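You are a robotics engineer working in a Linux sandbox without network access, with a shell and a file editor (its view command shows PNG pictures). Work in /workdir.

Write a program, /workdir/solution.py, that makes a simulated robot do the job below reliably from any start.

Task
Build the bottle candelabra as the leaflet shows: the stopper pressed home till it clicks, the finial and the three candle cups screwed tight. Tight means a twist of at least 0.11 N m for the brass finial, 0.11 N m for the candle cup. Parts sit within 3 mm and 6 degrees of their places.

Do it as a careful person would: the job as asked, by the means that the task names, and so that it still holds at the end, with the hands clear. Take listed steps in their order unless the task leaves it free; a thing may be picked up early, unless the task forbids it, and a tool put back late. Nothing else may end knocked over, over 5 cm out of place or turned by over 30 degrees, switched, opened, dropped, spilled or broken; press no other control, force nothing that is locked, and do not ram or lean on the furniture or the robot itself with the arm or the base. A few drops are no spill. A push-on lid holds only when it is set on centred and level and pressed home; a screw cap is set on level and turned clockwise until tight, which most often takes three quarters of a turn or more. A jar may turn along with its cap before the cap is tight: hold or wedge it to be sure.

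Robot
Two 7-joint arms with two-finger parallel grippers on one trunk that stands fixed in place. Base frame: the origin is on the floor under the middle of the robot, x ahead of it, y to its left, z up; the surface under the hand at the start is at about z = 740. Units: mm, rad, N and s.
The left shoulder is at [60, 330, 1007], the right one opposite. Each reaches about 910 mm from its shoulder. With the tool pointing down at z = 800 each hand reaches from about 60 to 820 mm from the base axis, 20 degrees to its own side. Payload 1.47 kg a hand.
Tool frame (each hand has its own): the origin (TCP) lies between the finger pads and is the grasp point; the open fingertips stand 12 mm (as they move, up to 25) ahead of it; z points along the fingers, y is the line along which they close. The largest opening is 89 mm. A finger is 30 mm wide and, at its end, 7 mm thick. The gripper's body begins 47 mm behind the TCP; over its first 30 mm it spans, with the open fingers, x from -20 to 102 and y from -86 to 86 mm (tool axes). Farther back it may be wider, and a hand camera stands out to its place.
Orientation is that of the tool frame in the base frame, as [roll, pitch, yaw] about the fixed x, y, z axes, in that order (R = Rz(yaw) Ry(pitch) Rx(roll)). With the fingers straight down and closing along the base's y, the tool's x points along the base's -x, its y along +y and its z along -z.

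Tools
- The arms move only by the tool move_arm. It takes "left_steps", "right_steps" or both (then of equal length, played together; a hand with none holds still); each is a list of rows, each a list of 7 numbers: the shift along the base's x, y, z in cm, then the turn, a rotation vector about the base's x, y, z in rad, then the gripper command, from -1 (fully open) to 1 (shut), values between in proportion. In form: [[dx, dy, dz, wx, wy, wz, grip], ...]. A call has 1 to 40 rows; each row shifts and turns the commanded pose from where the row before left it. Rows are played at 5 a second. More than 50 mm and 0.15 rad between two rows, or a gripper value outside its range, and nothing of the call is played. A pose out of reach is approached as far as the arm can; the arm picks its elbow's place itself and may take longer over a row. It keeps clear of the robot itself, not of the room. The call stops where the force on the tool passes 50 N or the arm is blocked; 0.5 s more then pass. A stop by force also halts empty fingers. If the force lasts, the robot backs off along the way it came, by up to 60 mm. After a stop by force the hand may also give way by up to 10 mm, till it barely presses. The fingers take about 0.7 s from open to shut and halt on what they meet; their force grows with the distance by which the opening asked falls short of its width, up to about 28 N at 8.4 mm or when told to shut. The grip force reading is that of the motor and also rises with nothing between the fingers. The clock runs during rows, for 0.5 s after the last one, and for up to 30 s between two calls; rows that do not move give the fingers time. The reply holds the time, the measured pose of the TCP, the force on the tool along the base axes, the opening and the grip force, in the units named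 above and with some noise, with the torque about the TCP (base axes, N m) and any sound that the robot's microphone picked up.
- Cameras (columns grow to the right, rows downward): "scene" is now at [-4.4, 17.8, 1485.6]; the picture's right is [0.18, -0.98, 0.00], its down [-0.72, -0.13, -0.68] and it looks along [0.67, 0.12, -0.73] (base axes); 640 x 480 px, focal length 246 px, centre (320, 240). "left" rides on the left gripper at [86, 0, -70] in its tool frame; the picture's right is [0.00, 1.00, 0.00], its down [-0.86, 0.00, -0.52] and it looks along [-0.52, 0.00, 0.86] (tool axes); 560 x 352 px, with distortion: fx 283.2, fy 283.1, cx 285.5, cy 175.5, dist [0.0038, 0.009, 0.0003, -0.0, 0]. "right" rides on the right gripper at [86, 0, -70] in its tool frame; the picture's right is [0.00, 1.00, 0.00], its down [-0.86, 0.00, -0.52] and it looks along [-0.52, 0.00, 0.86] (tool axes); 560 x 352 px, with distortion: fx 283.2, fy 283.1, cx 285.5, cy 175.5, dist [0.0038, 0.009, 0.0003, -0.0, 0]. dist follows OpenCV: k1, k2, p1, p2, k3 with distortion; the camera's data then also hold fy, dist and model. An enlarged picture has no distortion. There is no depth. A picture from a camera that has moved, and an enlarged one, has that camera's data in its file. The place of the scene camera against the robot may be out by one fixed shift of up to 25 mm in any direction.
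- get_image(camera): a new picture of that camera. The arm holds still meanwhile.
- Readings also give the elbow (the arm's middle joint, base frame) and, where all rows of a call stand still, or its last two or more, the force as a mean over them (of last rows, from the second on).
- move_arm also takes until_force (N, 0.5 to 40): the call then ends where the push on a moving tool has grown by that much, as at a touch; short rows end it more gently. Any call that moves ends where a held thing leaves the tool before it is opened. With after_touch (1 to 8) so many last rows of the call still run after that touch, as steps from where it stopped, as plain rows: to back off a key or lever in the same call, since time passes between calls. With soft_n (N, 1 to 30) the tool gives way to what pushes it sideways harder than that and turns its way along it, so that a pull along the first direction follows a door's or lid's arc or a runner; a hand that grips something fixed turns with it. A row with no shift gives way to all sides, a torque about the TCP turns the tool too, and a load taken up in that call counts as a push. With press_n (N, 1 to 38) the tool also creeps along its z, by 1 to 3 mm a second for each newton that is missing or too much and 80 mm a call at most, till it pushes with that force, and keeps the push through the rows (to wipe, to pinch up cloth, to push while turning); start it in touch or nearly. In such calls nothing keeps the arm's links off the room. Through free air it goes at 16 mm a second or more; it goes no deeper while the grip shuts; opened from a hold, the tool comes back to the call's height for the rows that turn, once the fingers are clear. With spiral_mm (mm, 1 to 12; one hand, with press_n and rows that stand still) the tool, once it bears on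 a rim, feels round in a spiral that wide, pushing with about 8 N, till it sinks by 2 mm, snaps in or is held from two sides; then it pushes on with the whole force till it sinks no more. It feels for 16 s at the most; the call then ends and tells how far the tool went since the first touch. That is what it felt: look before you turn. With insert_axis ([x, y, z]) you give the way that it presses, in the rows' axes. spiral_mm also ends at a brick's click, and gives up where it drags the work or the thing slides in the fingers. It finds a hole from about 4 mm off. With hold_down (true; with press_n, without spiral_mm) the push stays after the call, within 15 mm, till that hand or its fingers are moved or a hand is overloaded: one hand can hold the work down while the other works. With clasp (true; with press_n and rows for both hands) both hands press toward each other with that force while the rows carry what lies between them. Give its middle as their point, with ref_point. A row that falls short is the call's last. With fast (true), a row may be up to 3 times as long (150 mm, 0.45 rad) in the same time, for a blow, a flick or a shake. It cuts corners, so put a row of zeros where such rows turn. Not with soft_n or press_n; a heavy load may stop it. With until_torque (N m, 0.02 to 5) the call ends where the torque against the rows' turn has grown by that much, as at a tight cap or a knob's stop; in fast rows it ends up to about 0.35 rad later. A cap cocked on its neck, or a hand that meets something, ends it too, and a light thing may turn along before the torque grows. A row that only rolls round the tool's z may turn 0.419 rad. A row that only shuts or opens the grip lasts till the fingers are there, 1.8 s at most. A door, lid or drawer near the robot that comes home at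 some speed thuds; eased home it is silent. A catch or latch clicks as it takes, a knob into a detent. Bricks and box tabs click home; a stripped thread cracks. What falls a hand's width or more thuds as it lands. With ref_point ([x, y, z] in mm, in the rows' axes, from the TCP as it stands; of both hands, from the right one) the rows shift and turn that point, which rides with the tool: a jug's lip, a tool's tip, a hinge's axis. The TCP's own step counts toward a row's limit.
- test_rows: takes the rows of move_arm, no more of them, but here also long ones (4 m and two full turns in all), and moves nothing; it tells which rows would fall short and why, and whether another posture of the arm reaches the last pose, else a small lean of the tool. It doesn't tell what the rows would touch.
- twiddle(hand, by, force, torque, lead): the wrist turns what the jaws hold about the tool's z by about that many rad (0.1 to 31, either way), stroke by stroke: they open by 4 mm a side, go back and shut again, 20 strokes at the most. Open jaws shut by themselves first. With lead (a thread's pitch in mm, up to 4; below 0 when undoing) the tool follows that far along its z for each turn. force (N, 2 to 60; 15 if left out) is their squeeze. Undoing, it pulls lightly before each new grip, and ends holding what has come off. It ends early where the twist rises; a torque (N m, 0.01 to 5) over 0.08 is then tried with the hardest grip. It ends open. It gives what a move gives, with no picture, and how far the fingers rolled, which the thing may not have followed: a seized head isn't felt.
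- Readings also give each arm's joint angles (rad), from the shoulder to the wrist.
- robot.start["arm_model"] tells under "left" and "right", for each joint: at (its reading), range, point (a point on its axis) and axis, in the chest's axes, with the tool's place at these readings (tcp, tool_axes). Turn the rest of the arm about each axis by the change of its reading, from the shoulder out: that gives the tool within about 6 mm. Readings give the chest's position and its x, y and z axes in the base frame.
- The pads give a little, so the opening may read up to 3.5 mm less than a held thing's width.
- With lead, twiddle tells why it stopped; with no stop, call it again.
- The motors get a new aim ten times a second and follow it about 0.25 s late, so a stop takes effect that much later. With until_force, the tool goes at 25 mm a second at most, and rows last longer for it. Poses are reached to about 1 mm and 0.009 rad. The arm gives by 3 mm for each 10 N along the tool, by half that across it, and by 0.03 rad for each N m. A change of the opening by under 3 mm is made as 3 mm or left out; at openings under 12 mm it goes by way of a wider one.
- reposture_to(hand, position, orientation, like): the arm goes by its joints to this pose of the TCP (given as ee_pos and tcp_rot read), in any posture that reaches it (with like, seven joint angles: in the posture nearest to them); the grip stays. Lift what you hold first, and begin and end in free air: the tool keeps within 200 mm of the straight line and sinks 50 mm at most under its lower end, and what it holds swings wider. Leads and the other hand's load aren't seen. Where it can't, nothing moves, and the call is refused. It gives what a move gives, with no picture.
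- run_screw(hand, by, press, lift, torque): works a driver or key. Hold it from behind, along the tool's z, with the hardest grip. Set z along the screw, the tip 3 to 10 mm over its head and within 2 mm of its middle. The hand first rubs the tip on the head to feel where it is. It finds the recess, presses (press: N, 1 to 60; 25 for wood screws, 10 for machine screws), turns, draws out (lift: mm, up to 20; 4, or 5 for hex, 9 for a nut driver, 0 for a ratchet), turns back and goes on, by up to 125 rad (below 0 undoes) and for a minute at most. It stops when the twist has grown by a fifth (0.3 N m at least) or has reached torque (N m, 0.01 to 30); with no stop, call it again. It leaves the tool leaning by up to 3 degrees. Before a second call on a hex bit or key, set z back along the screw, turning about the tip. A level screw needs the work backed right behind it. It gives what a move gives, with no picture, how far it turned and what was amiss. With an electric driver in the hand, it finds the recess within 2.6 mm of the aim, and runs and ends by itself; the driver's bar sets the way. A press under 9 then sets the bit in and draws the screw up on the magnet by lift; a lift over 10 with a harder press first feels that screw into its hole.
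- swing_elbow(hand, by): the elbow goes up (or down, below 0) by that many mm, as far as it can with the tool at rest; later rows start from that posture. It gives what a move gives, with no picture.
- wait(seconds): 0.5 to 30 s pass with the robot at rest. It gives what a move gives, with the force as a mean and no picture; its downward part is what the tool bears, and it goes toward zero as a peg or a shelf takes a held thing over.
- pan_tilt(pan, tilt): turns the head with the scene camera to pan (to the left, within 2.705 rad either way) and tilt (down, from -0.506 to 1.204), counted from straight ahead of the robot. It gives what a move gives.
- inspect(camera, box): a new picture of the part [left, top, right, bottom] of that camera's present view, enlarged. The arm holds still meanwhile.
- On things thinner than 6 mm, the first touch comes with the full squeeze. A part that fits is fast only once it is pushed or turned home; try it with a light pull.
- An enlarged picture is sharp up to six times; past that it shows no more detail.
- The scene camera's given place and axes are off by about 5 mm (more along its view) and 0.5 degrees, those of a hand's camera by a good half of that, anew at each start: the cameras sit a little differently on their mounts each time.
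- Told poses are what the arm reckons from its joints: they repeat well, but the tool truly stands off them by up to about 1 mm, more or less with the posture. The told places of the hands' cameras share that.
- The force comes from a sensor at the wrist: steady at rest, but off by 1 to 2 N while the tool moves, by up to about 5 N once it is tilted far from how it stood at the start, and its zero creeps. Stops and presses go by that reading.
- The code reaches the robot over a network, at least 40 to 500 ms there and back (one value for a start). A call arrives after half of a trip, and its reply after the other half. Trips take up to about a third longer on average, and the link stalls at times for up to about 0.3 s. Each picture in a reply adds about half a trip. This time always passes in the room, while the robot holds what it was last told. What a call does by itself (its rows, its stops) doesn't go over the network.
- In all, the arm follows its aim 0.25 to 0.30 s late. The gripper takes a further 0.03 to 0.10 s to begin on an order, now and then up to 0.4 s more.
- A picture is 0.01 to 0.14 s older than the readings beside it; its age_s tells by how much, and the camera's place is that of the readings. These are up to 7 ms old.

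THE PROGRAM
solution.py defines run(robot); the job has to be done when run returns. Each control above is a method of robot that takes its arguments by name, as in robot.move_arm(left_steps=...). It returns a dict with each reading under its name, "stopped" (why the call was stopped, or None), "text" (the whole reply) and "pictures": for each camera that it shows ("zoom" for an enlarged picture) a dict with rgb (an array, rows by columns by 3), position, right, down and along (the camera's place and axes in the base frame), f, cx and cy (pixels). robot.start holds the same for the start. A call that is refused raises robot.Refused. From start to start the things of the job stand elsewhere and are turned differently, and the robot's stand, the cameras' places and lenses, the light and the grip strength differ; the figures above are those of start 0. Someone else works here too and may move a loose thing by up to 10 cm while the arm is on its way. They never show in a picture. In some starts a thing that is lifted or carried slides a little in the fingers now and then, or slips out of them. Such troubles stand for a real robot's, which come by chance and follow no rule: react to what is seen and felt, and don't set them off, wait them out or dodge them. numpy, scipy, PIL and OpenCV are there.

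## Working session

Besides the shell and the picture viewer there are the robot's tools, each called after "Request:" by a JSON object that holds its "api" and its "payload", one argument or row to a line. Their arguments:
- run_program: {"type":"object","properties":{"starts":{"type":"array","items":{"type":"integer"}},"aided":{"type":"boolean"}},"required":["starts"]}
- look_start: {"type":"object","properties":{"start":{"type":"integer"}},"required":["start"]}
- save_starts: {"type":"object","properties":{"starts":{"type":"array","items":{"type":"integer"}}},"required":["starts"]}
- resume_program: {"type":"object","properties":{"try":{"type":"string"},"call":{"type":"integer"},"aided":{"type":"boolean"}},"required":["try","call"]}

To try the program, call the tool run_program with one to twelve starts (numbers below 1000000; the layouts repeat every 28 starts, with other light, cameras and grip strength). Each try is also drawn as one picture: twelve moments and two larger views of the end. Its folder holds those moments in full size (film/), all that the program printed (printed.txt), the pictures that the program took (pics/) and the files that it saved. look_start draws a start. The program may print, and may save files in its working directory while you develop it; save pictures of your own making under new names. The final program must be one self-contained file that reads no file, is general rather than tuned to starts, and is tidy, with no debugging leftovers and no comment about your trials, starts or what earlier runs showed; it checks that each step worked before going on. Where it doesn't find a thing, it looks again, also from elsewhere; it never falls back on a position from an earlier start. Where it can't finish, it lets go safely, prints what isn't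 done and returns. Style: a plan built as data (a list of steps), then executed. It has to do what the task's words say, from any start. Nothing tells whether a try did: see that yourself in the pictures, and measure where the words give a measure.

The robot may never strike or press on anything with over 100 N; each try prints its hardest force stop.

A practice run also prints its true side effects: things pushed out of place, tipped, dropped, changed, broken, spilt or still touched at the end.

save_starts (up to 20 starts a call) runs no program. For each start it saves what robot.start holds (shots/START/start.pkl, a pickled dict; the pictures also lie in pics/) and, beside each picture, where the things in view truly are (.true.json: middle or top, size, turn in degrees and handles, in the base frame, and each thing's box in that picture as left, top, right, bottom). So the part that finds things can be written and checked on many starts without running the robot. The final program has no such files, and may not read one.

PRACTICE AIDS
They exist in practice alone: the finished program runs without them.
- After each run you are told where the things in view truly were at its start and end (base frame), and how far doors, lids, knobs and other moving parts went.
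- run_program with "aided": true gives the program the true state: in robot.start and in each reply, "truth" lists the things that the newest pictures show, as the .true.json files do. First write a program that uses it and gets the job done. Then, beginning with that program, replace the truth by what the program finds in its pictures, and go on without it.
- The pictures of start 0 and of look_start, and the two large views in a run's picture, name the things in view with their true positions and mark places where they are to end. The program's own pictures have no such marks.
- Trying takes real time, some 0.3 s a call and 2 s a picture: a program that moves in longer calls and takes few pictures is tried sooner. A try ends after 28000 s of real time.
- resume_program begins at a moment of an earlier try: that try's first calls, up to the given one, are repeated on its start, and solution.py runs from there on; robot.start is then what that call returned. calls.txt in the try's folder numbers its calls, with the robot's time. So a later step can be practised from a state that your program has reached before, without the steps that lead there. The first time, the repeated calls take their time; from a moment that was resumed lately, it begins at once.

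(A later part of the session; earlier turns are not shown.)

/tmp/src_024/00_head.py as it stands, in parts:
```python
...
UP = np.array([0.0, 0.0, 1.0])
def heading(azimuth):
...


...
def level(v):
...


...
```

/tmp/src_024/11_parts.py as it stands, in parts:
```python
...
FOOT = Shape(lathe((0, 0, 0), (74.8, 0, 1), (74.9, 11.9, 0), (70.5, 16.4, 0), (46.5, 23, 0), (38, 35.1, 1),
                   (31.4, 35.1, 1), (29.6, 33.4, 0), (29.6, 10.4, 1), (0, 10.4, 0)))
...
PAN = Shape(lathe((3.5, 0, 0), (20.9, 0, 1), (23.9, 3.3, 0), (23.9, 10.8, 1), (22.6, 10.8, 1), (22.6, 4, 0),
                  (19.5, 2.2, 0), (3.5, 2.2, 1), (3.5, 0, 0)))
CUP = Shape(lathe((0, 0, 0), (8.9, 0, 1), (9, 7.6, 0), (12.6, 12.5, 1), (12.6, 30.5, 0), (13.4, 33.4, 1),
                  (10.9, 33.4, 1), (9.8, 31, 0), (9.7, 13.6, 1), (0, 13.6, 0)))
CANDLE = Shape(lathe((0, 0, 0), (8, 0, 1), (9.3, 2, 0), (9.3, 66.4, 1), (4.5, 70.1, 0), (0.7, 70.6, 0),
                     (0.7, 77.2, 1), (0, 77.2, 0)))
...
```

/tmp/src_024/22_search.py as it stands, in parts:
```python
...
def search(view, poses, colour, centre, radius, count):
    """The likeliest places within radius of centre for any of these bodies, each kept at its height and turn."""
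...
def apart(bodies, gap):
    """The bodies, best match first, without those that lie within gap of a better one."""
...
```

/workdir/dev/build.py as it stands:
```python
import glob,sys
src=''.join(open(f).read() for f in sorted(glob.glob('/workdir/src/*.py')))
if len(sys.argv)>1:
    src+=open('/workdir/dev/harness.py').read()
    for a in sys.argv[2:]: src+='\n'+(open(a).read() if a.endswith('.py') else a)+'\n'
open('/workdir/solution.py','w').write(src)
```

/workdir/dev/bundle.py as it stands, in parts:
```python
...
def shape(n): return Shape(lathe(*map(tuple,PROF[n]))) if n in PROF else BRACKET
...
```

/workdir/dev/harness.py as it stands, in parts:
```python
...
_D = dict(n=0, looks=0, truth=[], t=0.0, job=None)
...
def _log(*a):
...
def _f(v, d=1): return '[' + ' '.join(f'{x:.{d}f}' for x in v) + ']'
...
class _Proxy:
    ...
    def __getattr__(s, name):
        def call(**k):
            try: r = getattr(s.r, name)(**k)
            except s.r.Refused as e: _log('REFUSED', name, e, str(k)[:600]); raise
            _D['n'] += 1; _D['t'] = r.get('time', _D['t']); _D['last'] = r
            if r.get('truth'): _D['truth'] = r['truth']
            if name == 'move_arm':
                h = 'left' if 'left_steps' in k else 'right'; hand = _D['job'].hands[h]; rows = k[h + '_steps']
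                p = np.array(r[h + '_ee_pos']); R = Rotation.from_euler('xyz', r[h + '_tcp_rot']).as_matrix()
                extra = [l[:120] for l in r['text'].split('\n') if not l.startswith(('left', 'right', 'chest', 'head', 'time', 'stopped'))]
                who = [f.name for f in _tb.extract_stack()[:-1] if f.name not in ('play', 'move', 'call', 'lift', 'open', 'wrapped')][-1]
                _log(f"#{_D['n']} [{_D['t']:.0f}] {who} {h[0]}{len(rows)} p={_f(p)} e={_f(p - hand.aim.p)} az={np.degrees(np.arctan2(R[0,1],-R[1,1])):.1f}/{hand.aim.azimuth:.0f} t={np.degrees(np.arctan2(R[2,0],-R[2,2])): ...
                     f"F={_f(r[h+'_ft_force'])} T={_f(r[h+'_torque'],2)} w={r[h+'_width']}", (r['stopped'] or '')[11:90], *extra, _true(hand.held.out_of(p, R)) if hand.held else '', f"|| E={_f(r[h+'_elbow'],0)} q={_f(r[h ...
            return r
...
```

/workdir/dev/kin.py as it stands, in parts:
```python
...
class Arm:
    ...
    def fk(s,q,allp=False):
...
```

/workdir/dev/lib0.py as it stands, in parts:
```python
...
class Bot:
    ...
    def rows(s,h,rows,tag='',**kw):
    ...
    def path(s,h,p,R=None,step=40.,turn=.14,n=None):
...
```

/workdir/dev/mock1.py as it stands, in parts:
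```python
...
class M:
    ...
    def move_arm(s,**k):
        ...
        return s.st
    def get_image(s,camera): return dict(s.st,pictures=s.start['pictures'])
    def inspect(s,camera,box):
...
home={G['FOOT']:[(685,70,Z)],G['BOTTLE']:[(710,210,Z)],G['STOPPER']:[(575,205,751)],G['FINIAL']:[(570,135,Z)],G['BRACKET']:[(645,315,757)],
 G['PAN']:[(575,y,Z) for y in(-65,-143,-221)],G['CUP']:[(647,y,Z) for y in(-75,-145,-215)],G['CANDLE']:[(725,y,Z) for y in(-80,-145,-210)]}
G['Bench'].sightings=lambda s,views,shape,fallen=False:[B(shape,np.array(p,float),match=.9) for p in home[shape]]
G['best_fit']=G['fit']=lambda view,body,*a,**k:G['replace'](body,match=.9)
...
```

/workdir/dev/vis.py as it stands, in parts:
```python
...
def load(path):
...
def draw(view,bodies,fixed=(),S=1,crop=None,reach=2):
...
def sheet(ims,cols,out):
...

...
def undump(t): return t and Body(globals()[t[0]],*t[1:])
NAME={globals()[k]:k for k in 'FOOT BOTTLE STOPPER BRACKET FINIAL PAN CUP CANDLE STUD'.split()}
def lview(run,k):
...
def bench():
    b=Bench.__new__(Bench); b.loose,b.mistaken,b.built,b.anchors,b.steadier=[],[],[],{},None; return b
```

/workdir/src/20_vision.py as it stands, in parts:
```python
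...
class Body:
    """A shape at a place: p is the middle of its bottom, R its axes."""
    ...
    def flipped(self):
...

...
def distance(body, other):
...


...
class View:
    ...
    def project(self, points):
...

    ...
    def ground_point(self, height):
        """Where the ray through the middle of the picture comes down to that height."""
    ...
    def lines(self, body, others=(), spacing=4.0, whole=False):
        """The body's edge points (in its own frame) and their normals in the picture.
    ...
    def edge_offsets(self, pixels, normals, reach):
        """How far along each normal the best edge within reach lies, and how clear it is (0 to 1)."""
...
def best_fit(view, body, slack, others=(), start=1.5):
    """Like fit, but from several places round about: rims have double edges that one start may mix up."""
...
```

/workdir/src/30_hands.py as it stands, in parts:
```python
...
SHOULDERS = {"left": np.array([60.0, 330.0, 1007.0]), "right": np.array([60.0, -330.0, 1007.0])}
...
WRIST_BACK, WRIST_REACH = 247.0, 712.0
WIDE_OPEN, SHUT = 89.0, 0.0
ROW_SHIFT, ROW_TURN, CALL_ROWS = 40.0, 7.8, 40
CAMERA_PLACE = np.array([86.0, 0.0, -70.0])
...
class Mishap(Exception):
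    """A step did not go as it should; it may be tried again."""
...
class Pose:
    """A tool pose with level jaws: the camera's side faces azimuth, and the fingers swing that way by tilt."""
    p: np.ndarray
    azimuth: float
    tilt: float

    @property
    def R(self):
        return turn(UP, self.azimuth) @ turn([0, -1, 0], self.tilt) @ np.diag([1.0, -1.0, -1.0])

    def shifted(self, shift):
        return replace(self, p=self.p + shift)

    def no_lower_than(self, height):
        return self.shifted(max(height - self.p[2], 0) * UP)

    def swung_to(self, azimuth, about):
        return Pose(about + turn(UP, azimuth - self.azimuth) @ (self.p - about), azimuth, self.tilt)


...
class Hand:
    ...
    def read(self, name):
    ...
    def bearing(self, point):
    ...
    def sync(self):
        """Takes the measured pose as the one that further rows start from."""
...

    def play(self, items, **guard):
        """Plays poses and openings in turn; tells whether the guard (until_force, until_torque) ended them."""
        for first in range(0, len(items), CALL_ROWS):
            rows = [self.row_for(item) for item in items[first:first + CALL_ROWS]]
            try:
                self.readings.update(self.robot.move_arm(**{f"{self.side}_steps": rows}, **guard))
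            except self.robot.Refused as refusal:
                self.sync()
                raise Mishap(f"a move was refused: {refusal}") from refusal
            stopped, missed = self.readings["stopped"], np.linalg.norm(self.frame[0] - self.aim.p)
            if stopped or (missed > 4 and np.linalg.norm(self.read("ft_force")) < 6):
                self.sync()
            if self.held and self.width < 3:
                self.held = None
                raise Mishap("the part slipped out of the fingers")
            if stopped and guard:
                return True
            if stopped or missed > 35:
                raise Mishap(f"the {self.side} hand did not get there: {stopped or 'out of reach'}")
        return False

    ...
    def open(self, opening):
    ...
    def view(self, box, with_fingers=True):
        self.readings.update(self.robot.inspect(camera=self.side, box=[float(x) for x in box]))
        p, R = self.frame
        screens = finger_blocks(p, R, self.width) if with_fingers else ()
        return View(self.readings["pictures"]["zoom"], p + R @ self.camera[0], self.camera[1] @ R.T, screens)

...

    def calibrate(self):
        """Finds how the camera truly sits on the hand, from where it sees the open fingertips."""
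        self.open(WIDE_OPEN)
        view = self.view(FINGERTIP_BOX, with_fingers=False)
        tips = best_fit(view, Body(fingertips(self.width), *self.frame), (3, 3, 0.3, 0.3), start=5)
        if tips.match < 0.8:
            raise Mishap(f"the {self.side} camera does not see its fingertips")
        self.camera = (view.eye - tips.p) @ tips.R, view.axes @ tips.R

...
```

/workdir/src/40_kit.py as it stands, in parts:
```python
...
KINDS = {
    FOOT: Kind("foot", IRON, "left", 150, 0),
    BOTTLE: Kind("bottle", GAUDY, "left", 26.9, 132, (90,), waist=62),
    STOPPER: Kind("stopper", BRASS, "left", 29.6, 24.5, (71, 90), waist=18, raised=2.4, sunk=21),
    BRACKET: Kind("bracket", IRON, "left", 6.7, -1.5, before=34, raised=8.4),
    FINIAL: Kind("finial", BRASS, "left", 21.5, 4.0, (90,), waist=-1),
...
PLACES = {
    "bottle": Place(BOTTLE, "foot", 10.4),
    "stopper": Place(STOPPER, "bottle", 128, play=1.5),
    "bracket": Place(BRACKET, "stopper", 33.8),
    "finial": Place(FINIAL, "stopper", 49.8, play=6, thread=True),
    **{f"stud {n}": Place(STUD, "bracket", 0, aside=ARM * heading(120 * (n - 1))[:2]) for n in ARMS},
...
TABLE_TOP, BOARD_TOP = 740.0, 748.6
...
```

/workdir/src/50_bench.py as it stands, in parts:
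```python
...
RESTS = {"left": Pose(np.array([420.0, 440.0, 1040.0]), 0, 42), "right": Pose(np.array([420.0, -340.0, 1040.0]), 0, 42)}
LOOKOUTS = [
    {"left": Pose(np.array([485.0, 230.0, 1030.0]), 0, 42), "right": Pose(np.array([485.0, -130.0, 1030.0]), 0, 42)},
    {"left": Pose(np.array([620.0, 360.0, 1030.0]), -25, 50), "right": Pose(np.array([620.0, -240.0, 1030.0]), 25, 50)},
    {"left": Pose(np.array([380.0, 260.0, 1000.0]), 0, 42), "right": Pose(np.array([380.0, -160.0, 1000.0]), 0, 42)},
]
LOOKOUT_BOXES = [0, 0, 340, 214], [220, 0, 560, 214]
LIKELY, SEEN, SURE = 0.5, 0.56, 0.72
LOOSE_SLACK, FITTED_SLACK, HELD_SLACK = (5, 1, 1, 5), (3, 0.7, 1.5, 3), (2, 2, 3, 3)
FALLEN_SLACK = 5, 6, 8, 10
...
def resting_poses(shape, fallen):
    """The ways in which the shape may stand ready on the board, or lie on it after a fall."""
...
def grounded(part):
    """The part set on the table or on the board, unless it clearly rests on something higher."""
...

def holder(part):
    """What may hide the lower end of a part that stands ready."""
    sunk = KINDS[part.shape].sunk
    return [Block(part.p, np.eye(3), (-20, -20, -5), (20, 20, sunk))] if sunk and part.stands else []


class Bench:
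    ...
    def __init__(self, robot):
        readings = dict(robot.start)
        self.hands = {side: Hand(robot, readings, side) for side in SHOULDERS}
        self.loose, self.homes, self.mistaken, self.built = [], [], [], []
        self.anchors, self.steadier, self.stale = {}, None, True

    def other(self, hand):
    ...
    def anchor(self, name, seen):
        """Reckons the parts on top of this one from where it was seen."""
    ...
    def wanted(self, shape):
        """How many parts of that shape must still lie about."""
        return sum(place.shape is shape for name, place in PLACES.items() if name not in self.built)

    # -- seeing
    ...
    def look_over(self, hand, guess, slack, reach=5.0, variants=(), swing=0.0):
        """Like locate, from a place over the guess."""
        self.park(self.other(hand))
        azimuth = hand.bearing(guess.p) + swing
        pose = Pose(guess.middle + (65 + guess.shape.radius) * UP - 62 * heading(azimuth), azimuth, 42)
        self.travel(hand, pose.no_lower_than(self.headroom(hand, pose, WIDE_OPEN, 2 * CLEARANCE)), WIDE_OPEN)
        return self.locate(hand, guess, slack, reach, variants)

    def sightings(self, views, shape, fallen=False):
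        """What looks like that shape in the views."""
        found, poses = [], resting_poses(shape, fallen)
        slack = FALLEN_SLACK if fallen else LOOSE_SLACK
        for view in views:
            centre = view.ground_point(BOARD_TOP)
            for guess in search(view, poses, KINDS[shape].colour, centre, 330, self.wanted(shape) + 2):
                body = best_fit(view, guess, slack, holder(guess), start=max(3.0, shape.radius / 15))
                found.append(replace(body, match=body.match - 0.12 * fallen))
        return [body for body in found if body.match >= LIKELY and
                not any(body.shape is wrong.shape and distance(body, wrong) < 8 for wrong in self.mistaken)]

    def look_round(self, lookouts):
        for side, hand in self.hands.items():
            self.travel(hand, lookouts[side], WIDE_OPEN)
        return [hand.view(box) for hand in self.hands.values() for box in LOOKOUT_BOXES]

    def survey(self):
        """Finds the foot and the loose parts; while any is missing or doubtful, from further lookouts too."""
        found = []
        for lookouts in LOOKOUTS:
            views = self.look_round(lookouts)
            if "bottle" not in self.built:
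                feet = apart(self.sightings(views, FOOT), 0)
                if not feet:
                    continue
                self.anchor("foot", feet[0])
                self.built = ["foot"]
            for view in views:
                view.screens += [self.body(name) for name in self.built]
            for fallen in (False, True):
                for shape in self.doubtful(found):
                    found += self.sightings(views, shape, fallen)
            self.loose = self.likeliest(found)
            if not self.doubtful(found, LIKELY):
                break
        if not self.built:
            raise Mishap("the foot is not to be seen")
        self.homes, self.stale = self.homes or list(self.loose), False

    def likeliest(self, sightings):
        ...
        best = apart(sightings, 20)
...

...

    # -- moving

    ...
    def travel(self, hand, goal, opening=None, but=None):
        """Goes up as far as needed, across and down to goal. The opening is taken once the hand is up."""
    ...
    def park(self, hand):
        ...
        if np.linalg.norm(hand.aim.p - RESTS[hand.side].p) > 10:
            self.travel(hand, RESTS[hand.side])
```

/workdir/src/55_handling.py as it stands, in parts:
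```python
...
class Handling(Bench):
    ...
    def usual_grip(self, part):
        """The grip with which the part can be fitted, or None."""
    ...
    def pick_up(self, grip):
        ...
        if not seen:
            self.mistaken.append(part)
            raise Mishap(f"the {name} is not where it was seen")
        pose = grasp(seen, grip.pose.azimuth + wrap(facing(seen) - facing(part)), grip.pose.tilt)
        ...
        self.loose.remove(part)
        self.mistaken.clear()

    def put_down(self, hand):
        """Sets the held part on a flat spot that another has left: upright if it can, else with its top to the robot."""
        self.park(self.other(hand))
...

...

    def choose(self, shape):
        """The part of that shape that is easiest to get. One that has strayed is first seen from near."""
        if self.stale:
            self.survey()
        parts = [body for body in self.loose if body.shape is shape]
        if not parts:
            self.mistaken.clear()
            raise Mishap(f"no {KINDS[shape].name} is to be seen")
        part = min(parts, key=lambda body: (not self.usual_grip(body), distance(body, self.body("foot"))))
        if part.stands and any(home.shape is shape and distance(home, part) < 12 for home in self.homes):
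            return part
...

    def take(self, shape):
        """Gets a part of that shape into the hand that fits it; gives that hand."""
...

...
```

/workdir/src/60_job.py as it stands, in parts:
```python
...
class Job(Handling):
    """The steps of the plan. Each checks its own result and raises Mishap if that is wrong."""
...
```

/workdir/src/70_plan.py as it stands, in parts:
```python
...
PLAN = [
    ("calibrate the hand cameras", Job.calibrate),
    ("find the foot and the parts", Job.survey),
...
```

```bash
cd /workdir && cat > /tmp/d2.py <<'E'
exec(open('/workdir/dev/vis.py').read())
b=bench(); ims=[]
for k in (1,2,3,4,5,6,7,8):
    d,v=lview('026_start7',f'S{k}')
    b.built=[n for n in d['names']]
    v.screens+=[undump(t) for t in d['built']]
    for fallen in (False,True):
        s=b.sightings([v],PAN,fallen)
        for x in s: print(k,fallen,x.p,round(x.lean),round(x.match,2),len(v.lines(x)[0]))
        for x in s:
            if fallen or x.match<.8: ims.append(draw(v,[x],S=3,crop=(300,300)))
sheet(ims,5,'/tmp/m.png')
E
time python3 /tmp/d2.py
```

```text
1 True [682.53 304.26 773.92] 77 0.76 71
1 True [546.89 557.56 770.28] 79 0.71 67
1 True [547.81 540.26 771.3 ] 78 0.64 76
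2 False [574.18 -64.83 748.46] 0 0.62 119
2 True [575.36 -67.73 744.62] 0 0.56 117
2 True [684.14 305.15 770.31] 77 0.81 62
3 False [576.61 -65.34 748.57] 0 0.8 115
3 False [ 576.15 -143.46  750.75] 0 0.89 114
3 True [576.74 -64.64 749.48] 5 0.75 115
3 True [ 576.21 -142.78  751.55] 5 0.74 114
3 True [716.   -63.15 771.86] 78 0.52 67
4 False [576.55 -65.26 748.61] 0 0.8 115
4 False [ 576.09 -143.38  750.75] 0 0.87 114
4 False [ 576.28 -221.55  748.41] 0 0.66 113
4 True [576.55 -64.75 749.84] 4 0.75 114
4 True [ 576.13 -142.86  751.41] 3 0.76 114
4 True [ 575.84 -221.55  755.08] 170 0.66 88
4 True [ 674.8  -436.97  771.07] 83 0.69 114
4 True [ 680.03 -453.74  772.38] 82 0.55 113
5 False [843.16 578.27 748.66] 0 0.62 61
5 True [546.96 548.55 769.13] 79 0.68 77
5 True [547.53 534.91 771.22] 78 0.59 76
5 True [545.37 568.69 770.97] 78 0.66 54
8 False [ 575.88 -221.12  748.52] 0 0.72 114
8 True [ 577.53 -222.81  742.82] 5 0.59 112
8 True [ 678.83 -442.39  772.8 ] 83 0.62 112
8 True [ 684.73 -481.86  772.94] 88 0.6 54
real	0m51.297s
user	0m51.739s
sys	0m0.816s
```

View /tmp/m.png

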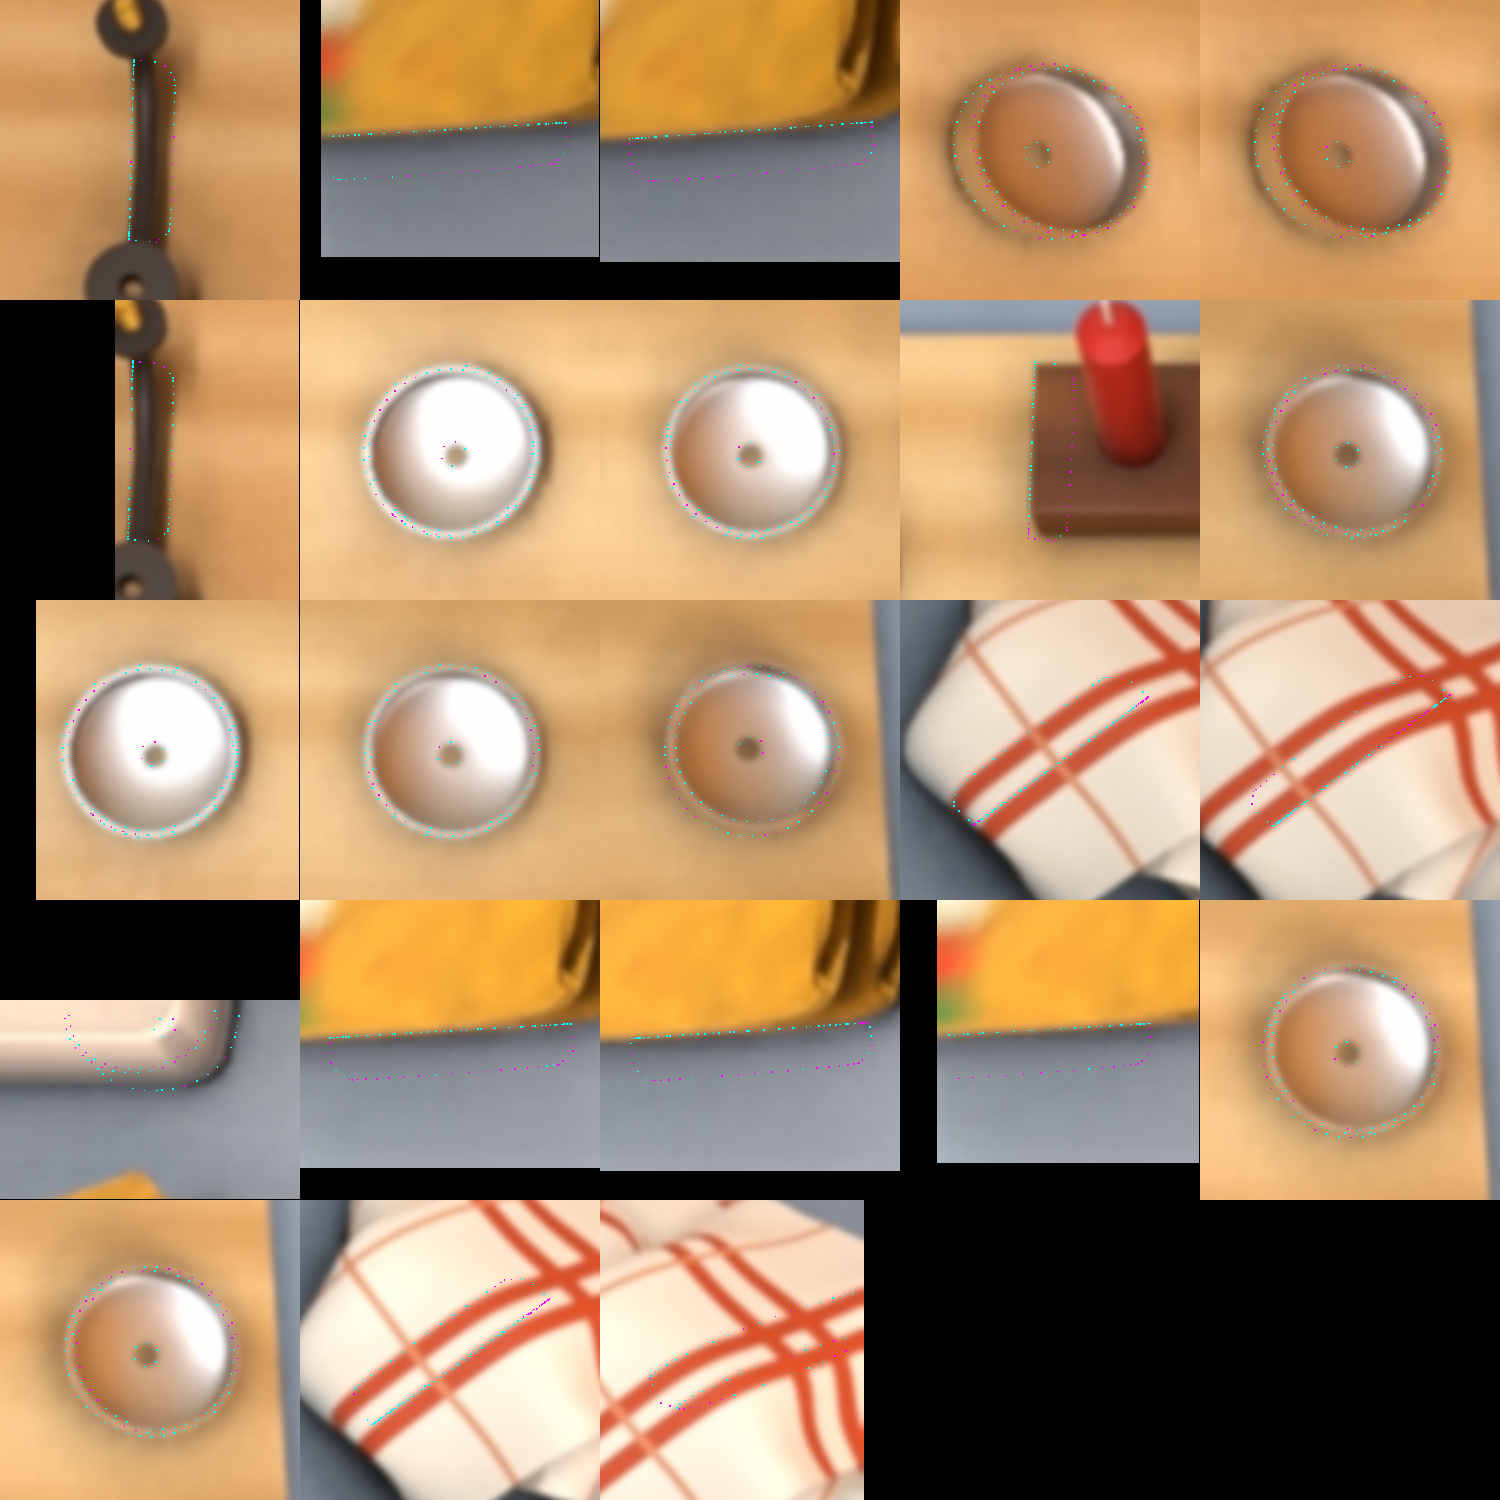

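```bash
cd /workdir && cat > /tmp/d3.py <<'E'
exec(open('/workdir/dev/vis.py').read())
b=bench(); vs=[]
for k in (5,6,7,8):
    d,v=lview('026_start7',f'S{k}')
    b.built=[n for n in d['names']]
    v.screens+=[undump(t) for t in d['built']]; vs.append(v)
print(b.built)
for sh in (PAN,CUP,CANDLE):
    for x in b.sightings(vs,sh): print(NAME[sh],x.p,round(x.match,3))
E
time python3 /tmp/d3.py; grep -n "SURVEY" -A8 runs/026_start7/log.txt | cut -c1-120 | tail -12
```

```text
['foot', 'bottle', 'stopper', 'finial', 'bracket', 'pan 1', 'pan 2']
PAN [843.16 578.27 748.66] 0.617
PAN [ 575.88 -221.12  748.52] 0.722
CUP [646.38 -73.42 748.35] 0.849
CUP [648.34 -75.44 748.72] 0.987
CUP [ 648.35 -145.34  748.6 ] 1.0
CUP [ 638.59 -145.2   748.61] 0.506
CUP [ 571.6  -204.82  748.64] 0.743
CUP [ 648.32 -145.32  748.63] 0.988
CUP [648.29 -75.43 748.71] 0.975
CUP [ 648.31 -215.38  748.48] 0.963
CUP [638.74 -79.14 748.78] 0.551
CANDLE [723.05 -78.21 748.46] 0.889
CANDLE [730.95 -89.46 748.86] 0.71
CANDLE [ 740.57 -101.34  748.62] 0.613
CANDLE [725.94 -80.59 748.32] 0.973
CANDLE [ 725.87 -145.79  748.31] 0.921
CANDLE [ 715.24 -145.2   748.52] 0.5
CANDLE [734.18 -79.18 748.66] 0.541
CANDLE [725.85 -80.64 748.31] 0.946
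CANDLE [ 725.76 -145.7   748.3 ] 0.895
CANDLE [ 725.49 -210.64  748.39] 0.974
CANDLE [ 716.59 -145.7   746.4 ] 0.583
14-      PAN m=0.80 p=[576.6 -65.3 748.6] lean=0 yaw=-0 | true [575 -65] z[749 760] yaw 0.0 tilt 0
15-      CUP m=0.99 p=[648.1 -145.3 748.6] lean=1 yaw=0 | true [647 -145] z[749 782] yaw 0.0 tilt 0
--
217:   SURVEY (S8) cpu 49
218-      PAN m=0.68 p=[547.0 548.5 769.1] lean=79 yaw=1 | true [651 132] z[949 960] yaw 18.0 tilt 0
219-      CUP m=1.00 p=[648.4 -145.3 748.6] lean=1 yaw=-0 | true [647 -145] z[749 782] yaw 0.0 tilt 0
220-      CUP m=0.99 p=[648.3 -75.4 748.7] lean=1 yaw=-0 | true [647 -75] z[749 782] yaw 0.0 tilt 0
221-      CUP m=0.96 p=[648.3 -215.4 748.5] lean=1 yaw=-0 | true [647 -215] z[749 782] yaw 0.0 tilt 0
222-      CANDLE m=0.97 p=[725.5 -210.6 748.4] lean=0 yaw=0 | true [725 -210] z[749 819] yaw 0.0 tilt 0
223-      CANDLE m=0.97 p=[725.9 -80.6 748.3] lean=0 yaw=0 | true [725 -80] z[749 819] yaw 0.0 tilt 0
224-      CANDLE m=0.92 p=[725.9 -145.8 748.3] lean=0 yaw=0 | true [725 -145] z[749 819] yaw 0.0 tilt 0
225-#201 [552] travel r7 p=[419.6 -339.5 1039.4] e=[-0.4 0.5 -0.6] az=0.1 t=42.1 F=[-0.6 0.0 -0.9] T=[0.04 -0.14 0.00] w
real	0m19.085s
user	0m21.568s
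sys	0m0.324s
```

```bash
cd /workdir && ls -d runs/*/L/S4.pkl | tr '\n' ' '; cat > /tmp/d4.py <<'E'
exec(open('/workdir/dev/vis.py').read())
import multiprocessing as mp
cv2.setNumThreads(1)
HOME={'FOOT':[(685,70)],'BOTTLE':[(710,210)],'STOPPER':[(575,205)],'FINIAL':[(570,135)],'BRACKET':[(645,315)],'PAN':[(575,y) for y in(-65,-143,-221)],'CUP':[(647,y) for y in(-75,-145,-215)],'CANDLE':[(725,y) for y in(-80,-145,-210)]}
def job(a):
    run,k=a; d,v=lview(run,f'S{k}'); out=[]
    for sh in KINDS:
        for fallen in (False,True):
            if fallen and not KINDS[sh].leans: continue
            slack=FALLEN_SLACK if fallen else LOOSE_SLACK
            for g in search(v,resting_poses(sh,fallen),KINDS[sh].colour,v.ground_point(BOARD_TOP),330,len(HOME[NAME[sh]])+2):
                b=best_fit(v,g,slack,holder(g),start=max(3.0,sh.radius/15))
                if b.match>.45: out.append((run,k,NAME[sh],fallen,b.p,b.R,b.match,b.stands and min(np.hypot(*(b.p[:2]-h)) for h in HOME[NAME[sh]])<8))
    return out
if __name__=='__main__':
    runs=['026_start7','026_start1','026_start9','026_start10']+sys.argv[1:]
    with mp.Pool(2) as p: r=sum(p.map(job,[(r,k) for r in runs for k in (1,2,3,4)]),[])
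    pickle.dump(r,open('/tmp/sight.pkl','wb')); print(len(r))
E
```

```text
runs/023_start0/L/S4.pkl runs/023_start2/L/S4.pkl runs/023_start3/L/S4.pkl runs/023_start4/L/S4.pkl runs/024_start1/L/S4.pkl runs/024_start10/L/S4.pkl runs/024_start7/L/S4.pkl runs/024_start9/L/S4.pkl runs/025_start1/L/S4.pkl runs/025_start10/L/S4.pkl runs/025_start7/L/S4.pkl runs/025_start9/L/S4.pkl runs/026_start1/L/S4.pkl runs/026_start10/L/S4.pkl runs/026_start7/L/S4.pkl runs/026_start9/L/S4.pkl 
```

```bash
cd /workdir && (OMP_NUM_THREADS=1 OPENBLAS_NUM_THREADS=1 python3 /tmp/d4.py 023_start0 023_start2 023_start3 023_start4 > /tmp/d4.out 2>&1 &) ; cat > /tmp/k1.py <<'E'
import sys; sys.path.insert(0,'/workdir/dev')
from kin import *
exec(open('/workdir/dev/vis.py').read())
st=pickle.load(open('/workdir/shots/1/start.pkl','rb'))
def ik0(a,pose,q):
    R=pose.R
    def f(x):
        pp,RR=a.fk(x); return np.r_[pp-pose.p,300*Rot.from_matrix(RR@R.T).as_rotvec(),5*x[2],0.01*(x-q)]
    r=least_squares(f,q,max_nfev=200); return r.x,np.linalg.norm(r.fun[:6])
for h in('left','right'):
    a=Arm(st['arm_model'][h]); q0=np.array([0,-.4,0,2.3,0,.9,0])
    q,e=ik0(a,RESTS[h],q0); print(h,'rest',q,e,a.fk(q,True)[2][3])
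    for name,p in dict(s1=(757,70,996),s2=(649,132,996),s3=(649,8,996)).items():
        if h=='left': break
        p=np.array(p,float); be=np.degrees(np.arctan2(*(p-SHOULDERS[h])[1::-1]))
        for d in(-55,-30,0,30,55):
            q,e=ik0(a,Pose(p,be+d,42),np.array([0,.5,0,1.2,0,.9,0])); print(name,round(be+d),q,round(e),a.fk(q,True)[2][3])
E
python3 /tmp/k1.py
```

```text
left rest [-0.38 -0.84 -0.    2.79  0.49  0.54 -0.72] 1.263323747096951e-06 [-110.24  262.88 1241.72]
right rest [-0.03 -0.96 -0.    2.88  0.05  0.49 -0.07] 6.051127314794417e-07 [-149.49 -322.85 1218.3 ]
s1 -25 [ 0.76  1.18 -0.4   0.4  -0.29  1.22  1.16] 14 [ 283.12 -144.5  1073.26]
s1 0 [ 0.6   0.83 -0.    1.01 -0.59  0.75  0.92] 0 [ 268.03 -187.98 1165.53]
s1 30 [ 0.52  0.74  0.    1.23  0.    0.44 -0.  ] 0 [ 264.67 -212.58 1188.39]
s1 60 [ 0.44  0.83  0.    1.01  0.59  0.75 -0.92] 0 [ 287.59 -222.1  1165.56]
s1 85 [ 0.28  1.18  0.4   0.4   0.3   1.22 -1.16] 14 [ 332.74 -230.99 1073.24]
s2 -17 [ 0.83  0.79 -0.    1.02 -0.75  1.1   1.4 ] 0 [ 224.24 -148.99 1176.83]
s2 8 [ 0.74  0.58 -0.    1.41 -0.69  0.63  1.05] 0 [ 212.09 -192.11 1222.49]
s2 38 [ 0.67  0.52  0.    1.58  0.    0.31 -0.  ] 0 [ 211.16 -211.47 1234.34]
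s2 68 [ 0.59  0.58  0.    1.41  0.69  0.63 -1.05] 0 [ 230.17 -215.2  1222.51]
s2 93 [ 0.5   0.79  0.    1.02  0.75  1.1  -1.4 ] 0 [ 274.93 -213.68 1176.87]
s3 -25 [ 0.7   0.49 -0.    1.48 -0.81  0.99  1.54] 0 [ 201.   -211.81 1240.95]
s3 0 [ 0.59  0.34 -0.    1.75 -0.8   0.55  1.18] 0 [ 183.42 -247.75 1265.04]
s3 30 [ 0.52  0.3   0.    1.91 -0.    0.2  -0.  ] 0 [ 178.55 -262.01 1271.4 ]
s3 60 [ 0.45  0.34  0.    1.75  0.8   0.55 -1.18] 0 [ 193.3  -265.   1265.05]
s3 85 [ 0.34  0.49  0.    1.49  0.81  0.99 -1.54] 0 [ 233.18 -267.96 1240.97]
```

```bash
cd /workdir && python3 - <<'E'
p='src/30_hands.py'; s=open(p).read()
s=s.replace('''WIDE_OPEN, SHUT = 89.0, 0.0
''','''ELBOW_UP, MOST_ARM_ROLL = [0.0, -0.8, 0.0, 2.7, 0.0, 0.5, 0.0], 0.6    # joint angles, rad
WIDE_OPEN, SHUT = 89.0, 0.0
''')
s=s.replace('''    def play(self, items, **guard):''','''    def call(self, tool, **arguments):
        try:
            self.readings.update(tool(**arguments))
        except self.robot.Refused as refusal:
            self.sync()
            raise Mishap(f"a call was refused: {refusal}") from refusal

    def raise_elbow(self, pose):
        """Goes to pose with the elbow on top: there it is clear of the room, and no joint is near its end."""
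        self.call(self.robot.reposture_to, hand=self.side, position=pose.p.tolist(),
                  orientation=Rotation.from_matrix(pose.R).as_euler("xyz").tolist(), like=ELBOW_UP)
        self.sync()
        if self.askew:
            raise Mishap(f"the {self.side} elbow does not come up")

    def play(self, items, **guard):''')
s=s.replace('''            try:
                self.readings.update(self.robot.move_arm(**{f"{self.side}_steps": rows}, **guard))
            except self.robot.Refused as refusal:
                self.sync()
                raise Mishap(f"a move was refused: {refusal}") from refusal
''','''            self.call(self.robot.move_arm, **{f"{self.side}_steps": rows}, **guard)
''')
s=s.replace('''        self.readings.update(self.robot.inspect(camera=self.side, box=[float(x) for x in box]))
''','''        self.call(self.robot.inspect, camera=self.side, box=[float(x) for x in box])
''')
s=s.replace('''    @property
    def load(self):''','''    @property
    def askew(self):
        """Whether the upper arm has rolled so far that the elbow is no longer on top."""
        return abs(self.read("joint angles")[2]) > MOST_ARM_ROLL

    @property
    def load(self):''')
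open(p,'w').write(s)
p='src/50_bench.py'; s=open(p).read()
s=s.replace('''            self.travel(hand, RESTS[hand.side])
''','''            self.travel(hand, RESTS[hand.side])
        if hand.askew:
            hand.raise_elbow(RESTS[hand.side])
''')
open(p,'w').write(s)
p='src/60_job.py'; s=open(p).read()
s=s.replace('''    def calibrate(self):
        for hand in self.hands.values():
            hand.calibrate()
''','''    def get_ready(self):
        for side, hand in self.hands.items():
            hand.calibrate()
            hand.raise_elbow(RESTS[side])
''')
open(p,'w').write(s)
p='src/70_plan.py'; s=open(p).read()
s=s.replace('("calibrate the hand cameras", Job.calibrate)','("calibrate the hand cameras and raise the elbows", Job.get_ready)')
open(p,'w').write(s)
p='dev/harness.py'; s=open(p).read()
s=s.replace("""            if name == 'move_arm':""","""            if name in ('reposture_to', 'swing_elbow'):
                h = k['hand']; _log(f"#{_D['n']} [{_D['t']:.0f}] {name} {h} p={_f(r[h+'_ee_pos'])} E={_f(r[h+'_elbow'],0)} q={_f(r[h+'_joint angles'],2)}", r['stopped'], *[l[:120] for l in r['text'].split('\\n') if not l.startswith(('left', 'right', 'chest', 'head', 'time', 'stopped'))])
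            if name == 'move_arm':""")
open(p,'w').write(s)
E
sleep 240; cat /tmp/d4.out
```

```text
(no output)
```

```bash
cd /workdir && cat > /tmp/d5.py <<'E'
exec(open('/workdir/dev/vis.py').read())
def metrics(v,b,others=()):
    own,n=v.lines(b,others)
    if len(own)<8: return np.zeros(4)
    px=v.project(b.p+own@b.R.T); off,cl=v.edge_offsets(px,n,2.0); hit=(abs(off)<1)&(cl>.4)
    D=np.linalg.norm(px[:,None]-px,axis=2); w=1/np.maximum(np.maximum(1-D/4,0).sum(1),1)
    A=(n.T*w)@n; H=(n.T*w*hit)@n; ev=np.linalg.eigvals(np.linalg.solve(A+.08*np.trace(A)*np.eye(2),H+.08*np.trace(H)*np.eye(2))).real
    few=min(1,w.sum()/25)
    return np.array([hit.sum()/max(len(hit),25),(w*hit).sum()/w.sum()*few,ev.mean()*few,ev.min()*few])
if __name__=='__main__':
    r=pickle.load(open('/tmp/sight.pkl','rb')); V={}; rows=[]
    for run,k,nm,fallen,p,R,m,ok in r:
        if (run,k) not in V: V[run,k]=lview(run,f'S{k}')[1]
        b=Body(globals()[nm],p,R); rows.append((run,k,nm,fallen,ok,p,b.lean,metrics(V[run,k],b,holder(b))))
    pickle.dump(rows,open('/tmp/rows.pkl','wb'))
    for nm in NAME.values():
        best={}
        for run,k,n2,f,ok,p,lean,m in rows:
            if n2==nm and ok and not f: key=(run,round(p[1]/35)); best[key]=np.maximum(best.get(key,0),m)
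        if not best: continue
        T=np.array(list(best.values())); print(nm,len(T),'true min',T.min(0),'med',np.median(T,0))
        for f0 in (False,True):
            F=np.array([m for run,k,n2,f,ok,p,lean,m in rows if n2==nm and not ok and f==f0 and not any(r2==run and ok2 and np.linalg.norm(level(Body(globals()[n3],p2).middle-p))<22 for r2,_,n3,f2,ok2,p2,_,_ in rows)])
            if len(F): print('     false',f0,len(F),'max',F.max(0),'90%',np.percentile(F,90,axis=0))
E
sleep 200; cat /tmp/d4.out; pgrep -f d4.py | wc -l
```

```text
1125
0
```

```bash
cd /workdir && time python3 /tmp/d5.py
```

```text
FOOT 8 true min [0.84 0.86 0.86 0.84] med [0.89 0.91 0.91 0.9 ]
BOTTLE 8 true min [0.95 0.95 0.95 0.94] med [0.96 0.97 0.97 0.95]
     false True 1 max [0.44 0.43 0.43 0.4 ] 90% [0.44 0.43 0.43 0.4 ]
STOPPER 8 true min [0.9  0.92 0.92 0.89] med [0.93 0.94 0.94 0.92]
     false False 1 max [0.41 0.41 0.42 0.33] 90% [0.41 0.41 0.42 0.33]
     false True 14 max [0.56 0.55 0.56 0.5 ] 90% [0.52 0.53 0.53 0.48]
BRACKET 8 true min [0.91 0.92 0.92 0.92] med [0.93 0.93 0.93 0.93]
FINIAL 8 true min [0.85 0.86 0.86 0.84] med [0.89 0.91 0.91 0.88]
     false False 9 max [0.52 0.51 0.52 0.48] 90% [0.52 0.51 0.51 0.46]
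     false True 10 max [0.64 0.63 0.63 0.58] 90% [0.62 0.61 0.61 0.57]
PAN 24 true min [0.65 0.65 0.66 0.56] med [0.91 0.91 0.91 0.88]
     false False 13 max [0.58 0.57 0.57 0.49] 90% [0.54 0.54 0.53 0.48]
     false True 81 max [0.96 0.95 0.94 0.91] 90% [0.82 0.79 0.71 0.64]
CUP 24 true min [0.95 0.96 0.96 0.94] med [0.99 0.99 0.99 0.98]
     false False 3 max [0.48 0.44 0.43 0.41] 90% [0.47 0.44 0.43 0.4 ]
     false True 62 max [0.67 0.69 0.69 0.64] 90% [0.64 0.6  0.6  0.56]
CANDLE 24 true min [0.92 0.93 0.94 0.92] med [0.95 0.95 0.96 0.93]
     false False 16 max [0.66 0.66 0.67 0.6 ] 90% [0.63 0.64 0.64 0.56]
     false True 67 max [0.68 0.73 0.74 0.72] 90% [0.64 0.66 0.65 0.61]
real	0m5.395s
user	0m5.104s
sys	0m0.420s
```

```bash
cd /workdir && python3 - <<'E'
import re
p='src/50_bench.py'; s=open(p).read()
a=s.index('    def sightings(self'); b=s.index('    # -- moving')
s=s[:a]+'''    def sightings(self, views, shape, fallen=False):
        """What looks like that shape in the views."""
        found, poses = [], resting_poses(shape, fallen)
        slack = FALLEN_SLACK if fallen else LOOSE_SLACK
        for view in views:
            centre = view.ground_point(BOARD_TOP)
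            for guess in search(view, poses, KINDS[shape].colour, centre, 330, self.wanted(shape) + 2):
                found.append(best_fit(view, guess, slack, holder(guess), start=max(3.0, shape.radius / 15)))
        return [body for body in found if body.match >= SEEN]

    def look_round(self, lookouts):
        for side, hand in self.hands.items():
            self.travel(hand, lookouts[side], WIDE_OPEN)
        return [hand.view(box) for hand in self.hands.values() for box in LOOKOUT_BOXES]

    def survey(self):
        """Finds the foot and the loose parts; while any is missing, from further lookouts too."""
        self.loose = []
        for lookouts in LOOKOUTS:
            views = self.look_round(lookouts)
            if "bottle" not in self.built:
                feet = apart(self.sightings(views, FOOT), 0)
                if not feet:
                    continue
                self.anchor("foot", feet[0])
                self.built = ["foot"]
            for view in views:
                view.screens += [self.body(name) for name in self.built]
            for fallen in (False, True):
                self.admit([body for shape in KINDS if self.wanted(shape) for body in self.sightings(views, shape, fallen)])
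            if not any(map(self.wanted, KINDS)):
                break
        if not self.built:
            raise Mishap("the foot is not to be seen")
        self.homes, self.stale = self.homes or list(self.loose), False

    def admit(self, sightings):
        """Counts the best sightings as loose parts. One that is unclear or has strayed is first seen from near."""
        refuted = []
        for body in sorted(sightings, key=lambda body: (not self.trusts(body), -body.match)):
            taken = self.loose + [other for other in refuted if other.shape is body.shape]
            if not self.wanted(body.shape) or any(covers(other, body.middle) for other in taken):
                continue
            if self.trusts(body):
                self.loose.append(body)
            elif len(refuted) < NEAR_LOOKS:
                hand = min(self.hands.values(), key=lambda hand: abs(hand.bearing(body.p)))
                seen = self.look_over(hand, body, FALLEN_SLACK, 8, [body.flipped()])
                if seen and seen.match >= CONFIRMED:
                    self.loose.append(grounded(seen))
                else:
                    refuted.append(body)

    def trusts(self, body):
        at_home = not self.homes or any(home.shape is body.shape and distance(home, body) < 12 for home in self.homes)
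        return at_home and body.stands and body.match >= SURE

'''+s[b:]
s=s.replace('''        """How many parts of that shape must still lie about."""
        return sum(place.shape is shape for name, place in PLACES.items() if name not in self.built)
''','''        """How many parts of that shape are neither built in nor found."""
        unbuilt = sum(place.shape is shape for name, place in PLACES.items() if name not in self.built)
        return unbuilt - sum(body.shape is shape for body in self.loose)
''')
s=s.replace("self.loose, self.homes, self.mistaken, self.built = [], [], [], []","self.loose, self.homes, self.built = [], [], []")
s=s.replace("LIKELY, SEEN, SURE = 0.5, 0.56, 0.72","SEEN, CONFIRMED, SURE = 0.56, 0.68, 0.8\nNEAR_LOOKS = 4")
s=s.replace('''def holder(part):''','''def covers(body, point):
    discs = body.discs()
    return (np.linalg.norm(discs[:, :2] - point[:2], axis=1) - discs[:, 2]).min() < 7


def holder(part):''')
open(p,'w').write(s)
p='src/55_handling.py'; s=open(p).read()
s=s.replace("            self.mistaken.append(part)\n            raise Mishap(f\"the {name} is not","            raise Mishap(f\"the {name} is not")
s=s.replace("        self.mistaken.clear()\n\n    def put_down","\n    def put_down")
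a=s.index('    def choose(self'); b=s.index('    def take(self')
s=s[:a]+'''    def choose(self, shape):
        """The part of that shape that is easiest to get."""
        if self.stale:
            self.survey()
        parts = [body for body in self.loose if body.shape is shape]
        if not parts:
            raise Mishap(f"no {KINDS[shape].name} is to be seen")
        return min(parts, key=lambda body: (not self.usual_grip(body), distance(body, self.body("foot"))))

'''+s[b:]
open(p,'w').write(s)
E
grep -n "mistaken\|LIKELY" src/*; sed -i 's/b.loose,b.mistaken,b.built/b.loose,b.homes,b.built/' dev/vis.py; grep -n "resting_poses" -A9 src/50_bench.py | head -12
```

```text
25:def resting_poses(shape, fallen):
26-    """The ways in which the shape may stand ready on the board, or lie on it after a fall."""
27-    kind, poses = KINDS[shape], []
28-    for lean in (0, *kind.leans) if fallen else (0,):
29-        yaws = range(0, 120, 6) if shape is BRACKET else range(0, 360, 15) if lean % 180 else [0]
30-        for yaw in yaws:
31-            body = Body(shape, np.zeros(3), turn(UP, yaw) @ turn([0, 1, 0], lean))
32-            poses.append(body.resting_on(BOARD_TOP + (0 if fallen else kind.raised)))
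33-    return poses
34-
--
117:        found, poses = [], resting_poses(shape, fallen)
```

```bash
cd /workdir && python3 - <<'E'
p='src/50_bench.py'; s=open(p).read()
s=s.replace('''        pose = Pose(guess.middle + (65 + guess.shape.radius) * UP - 62 * heading(azimuth), azimuth, 42)
''','''        height = guess.discs()[:, 4].max() + 50 + guess.shape.radius
        pose = Pose(level(guess.middle) + height * UP - 62 * heading(azimuth), azimuth, 42)
''')
open(p,'w').write(s)
p='dev/mock1.py'; s=open(p).read()
s=s.replace("    def get_image(","""    def reposture_to(s,hand,position,orientation,like):
        s.st=dict(s.st); s.st[hand+'_ee_pos']=position; s.st[hand+'_tcp_rot']=orientation; s.st[hand+'_joint angles']=like; return s.st
    def get_image(""")
s=s.replace("for p in home[shape]]","for p in home[shape][3-s.wanted(shape) if len(home[shape])>1 else 0:]]")
open(p,'w').write(s)
E
python3 dev/build.py dev "TRIES=3" && time python3 dev/mock1.py; grep -c . /tmp/mock/log.txt; grep MISHAP /tmp/mock/log.txt
```

```text
The candelabra is built.
time 1106.6000000000636
449
real	0m14.683s
user	0m14.379s
sys	0m0.413s
```

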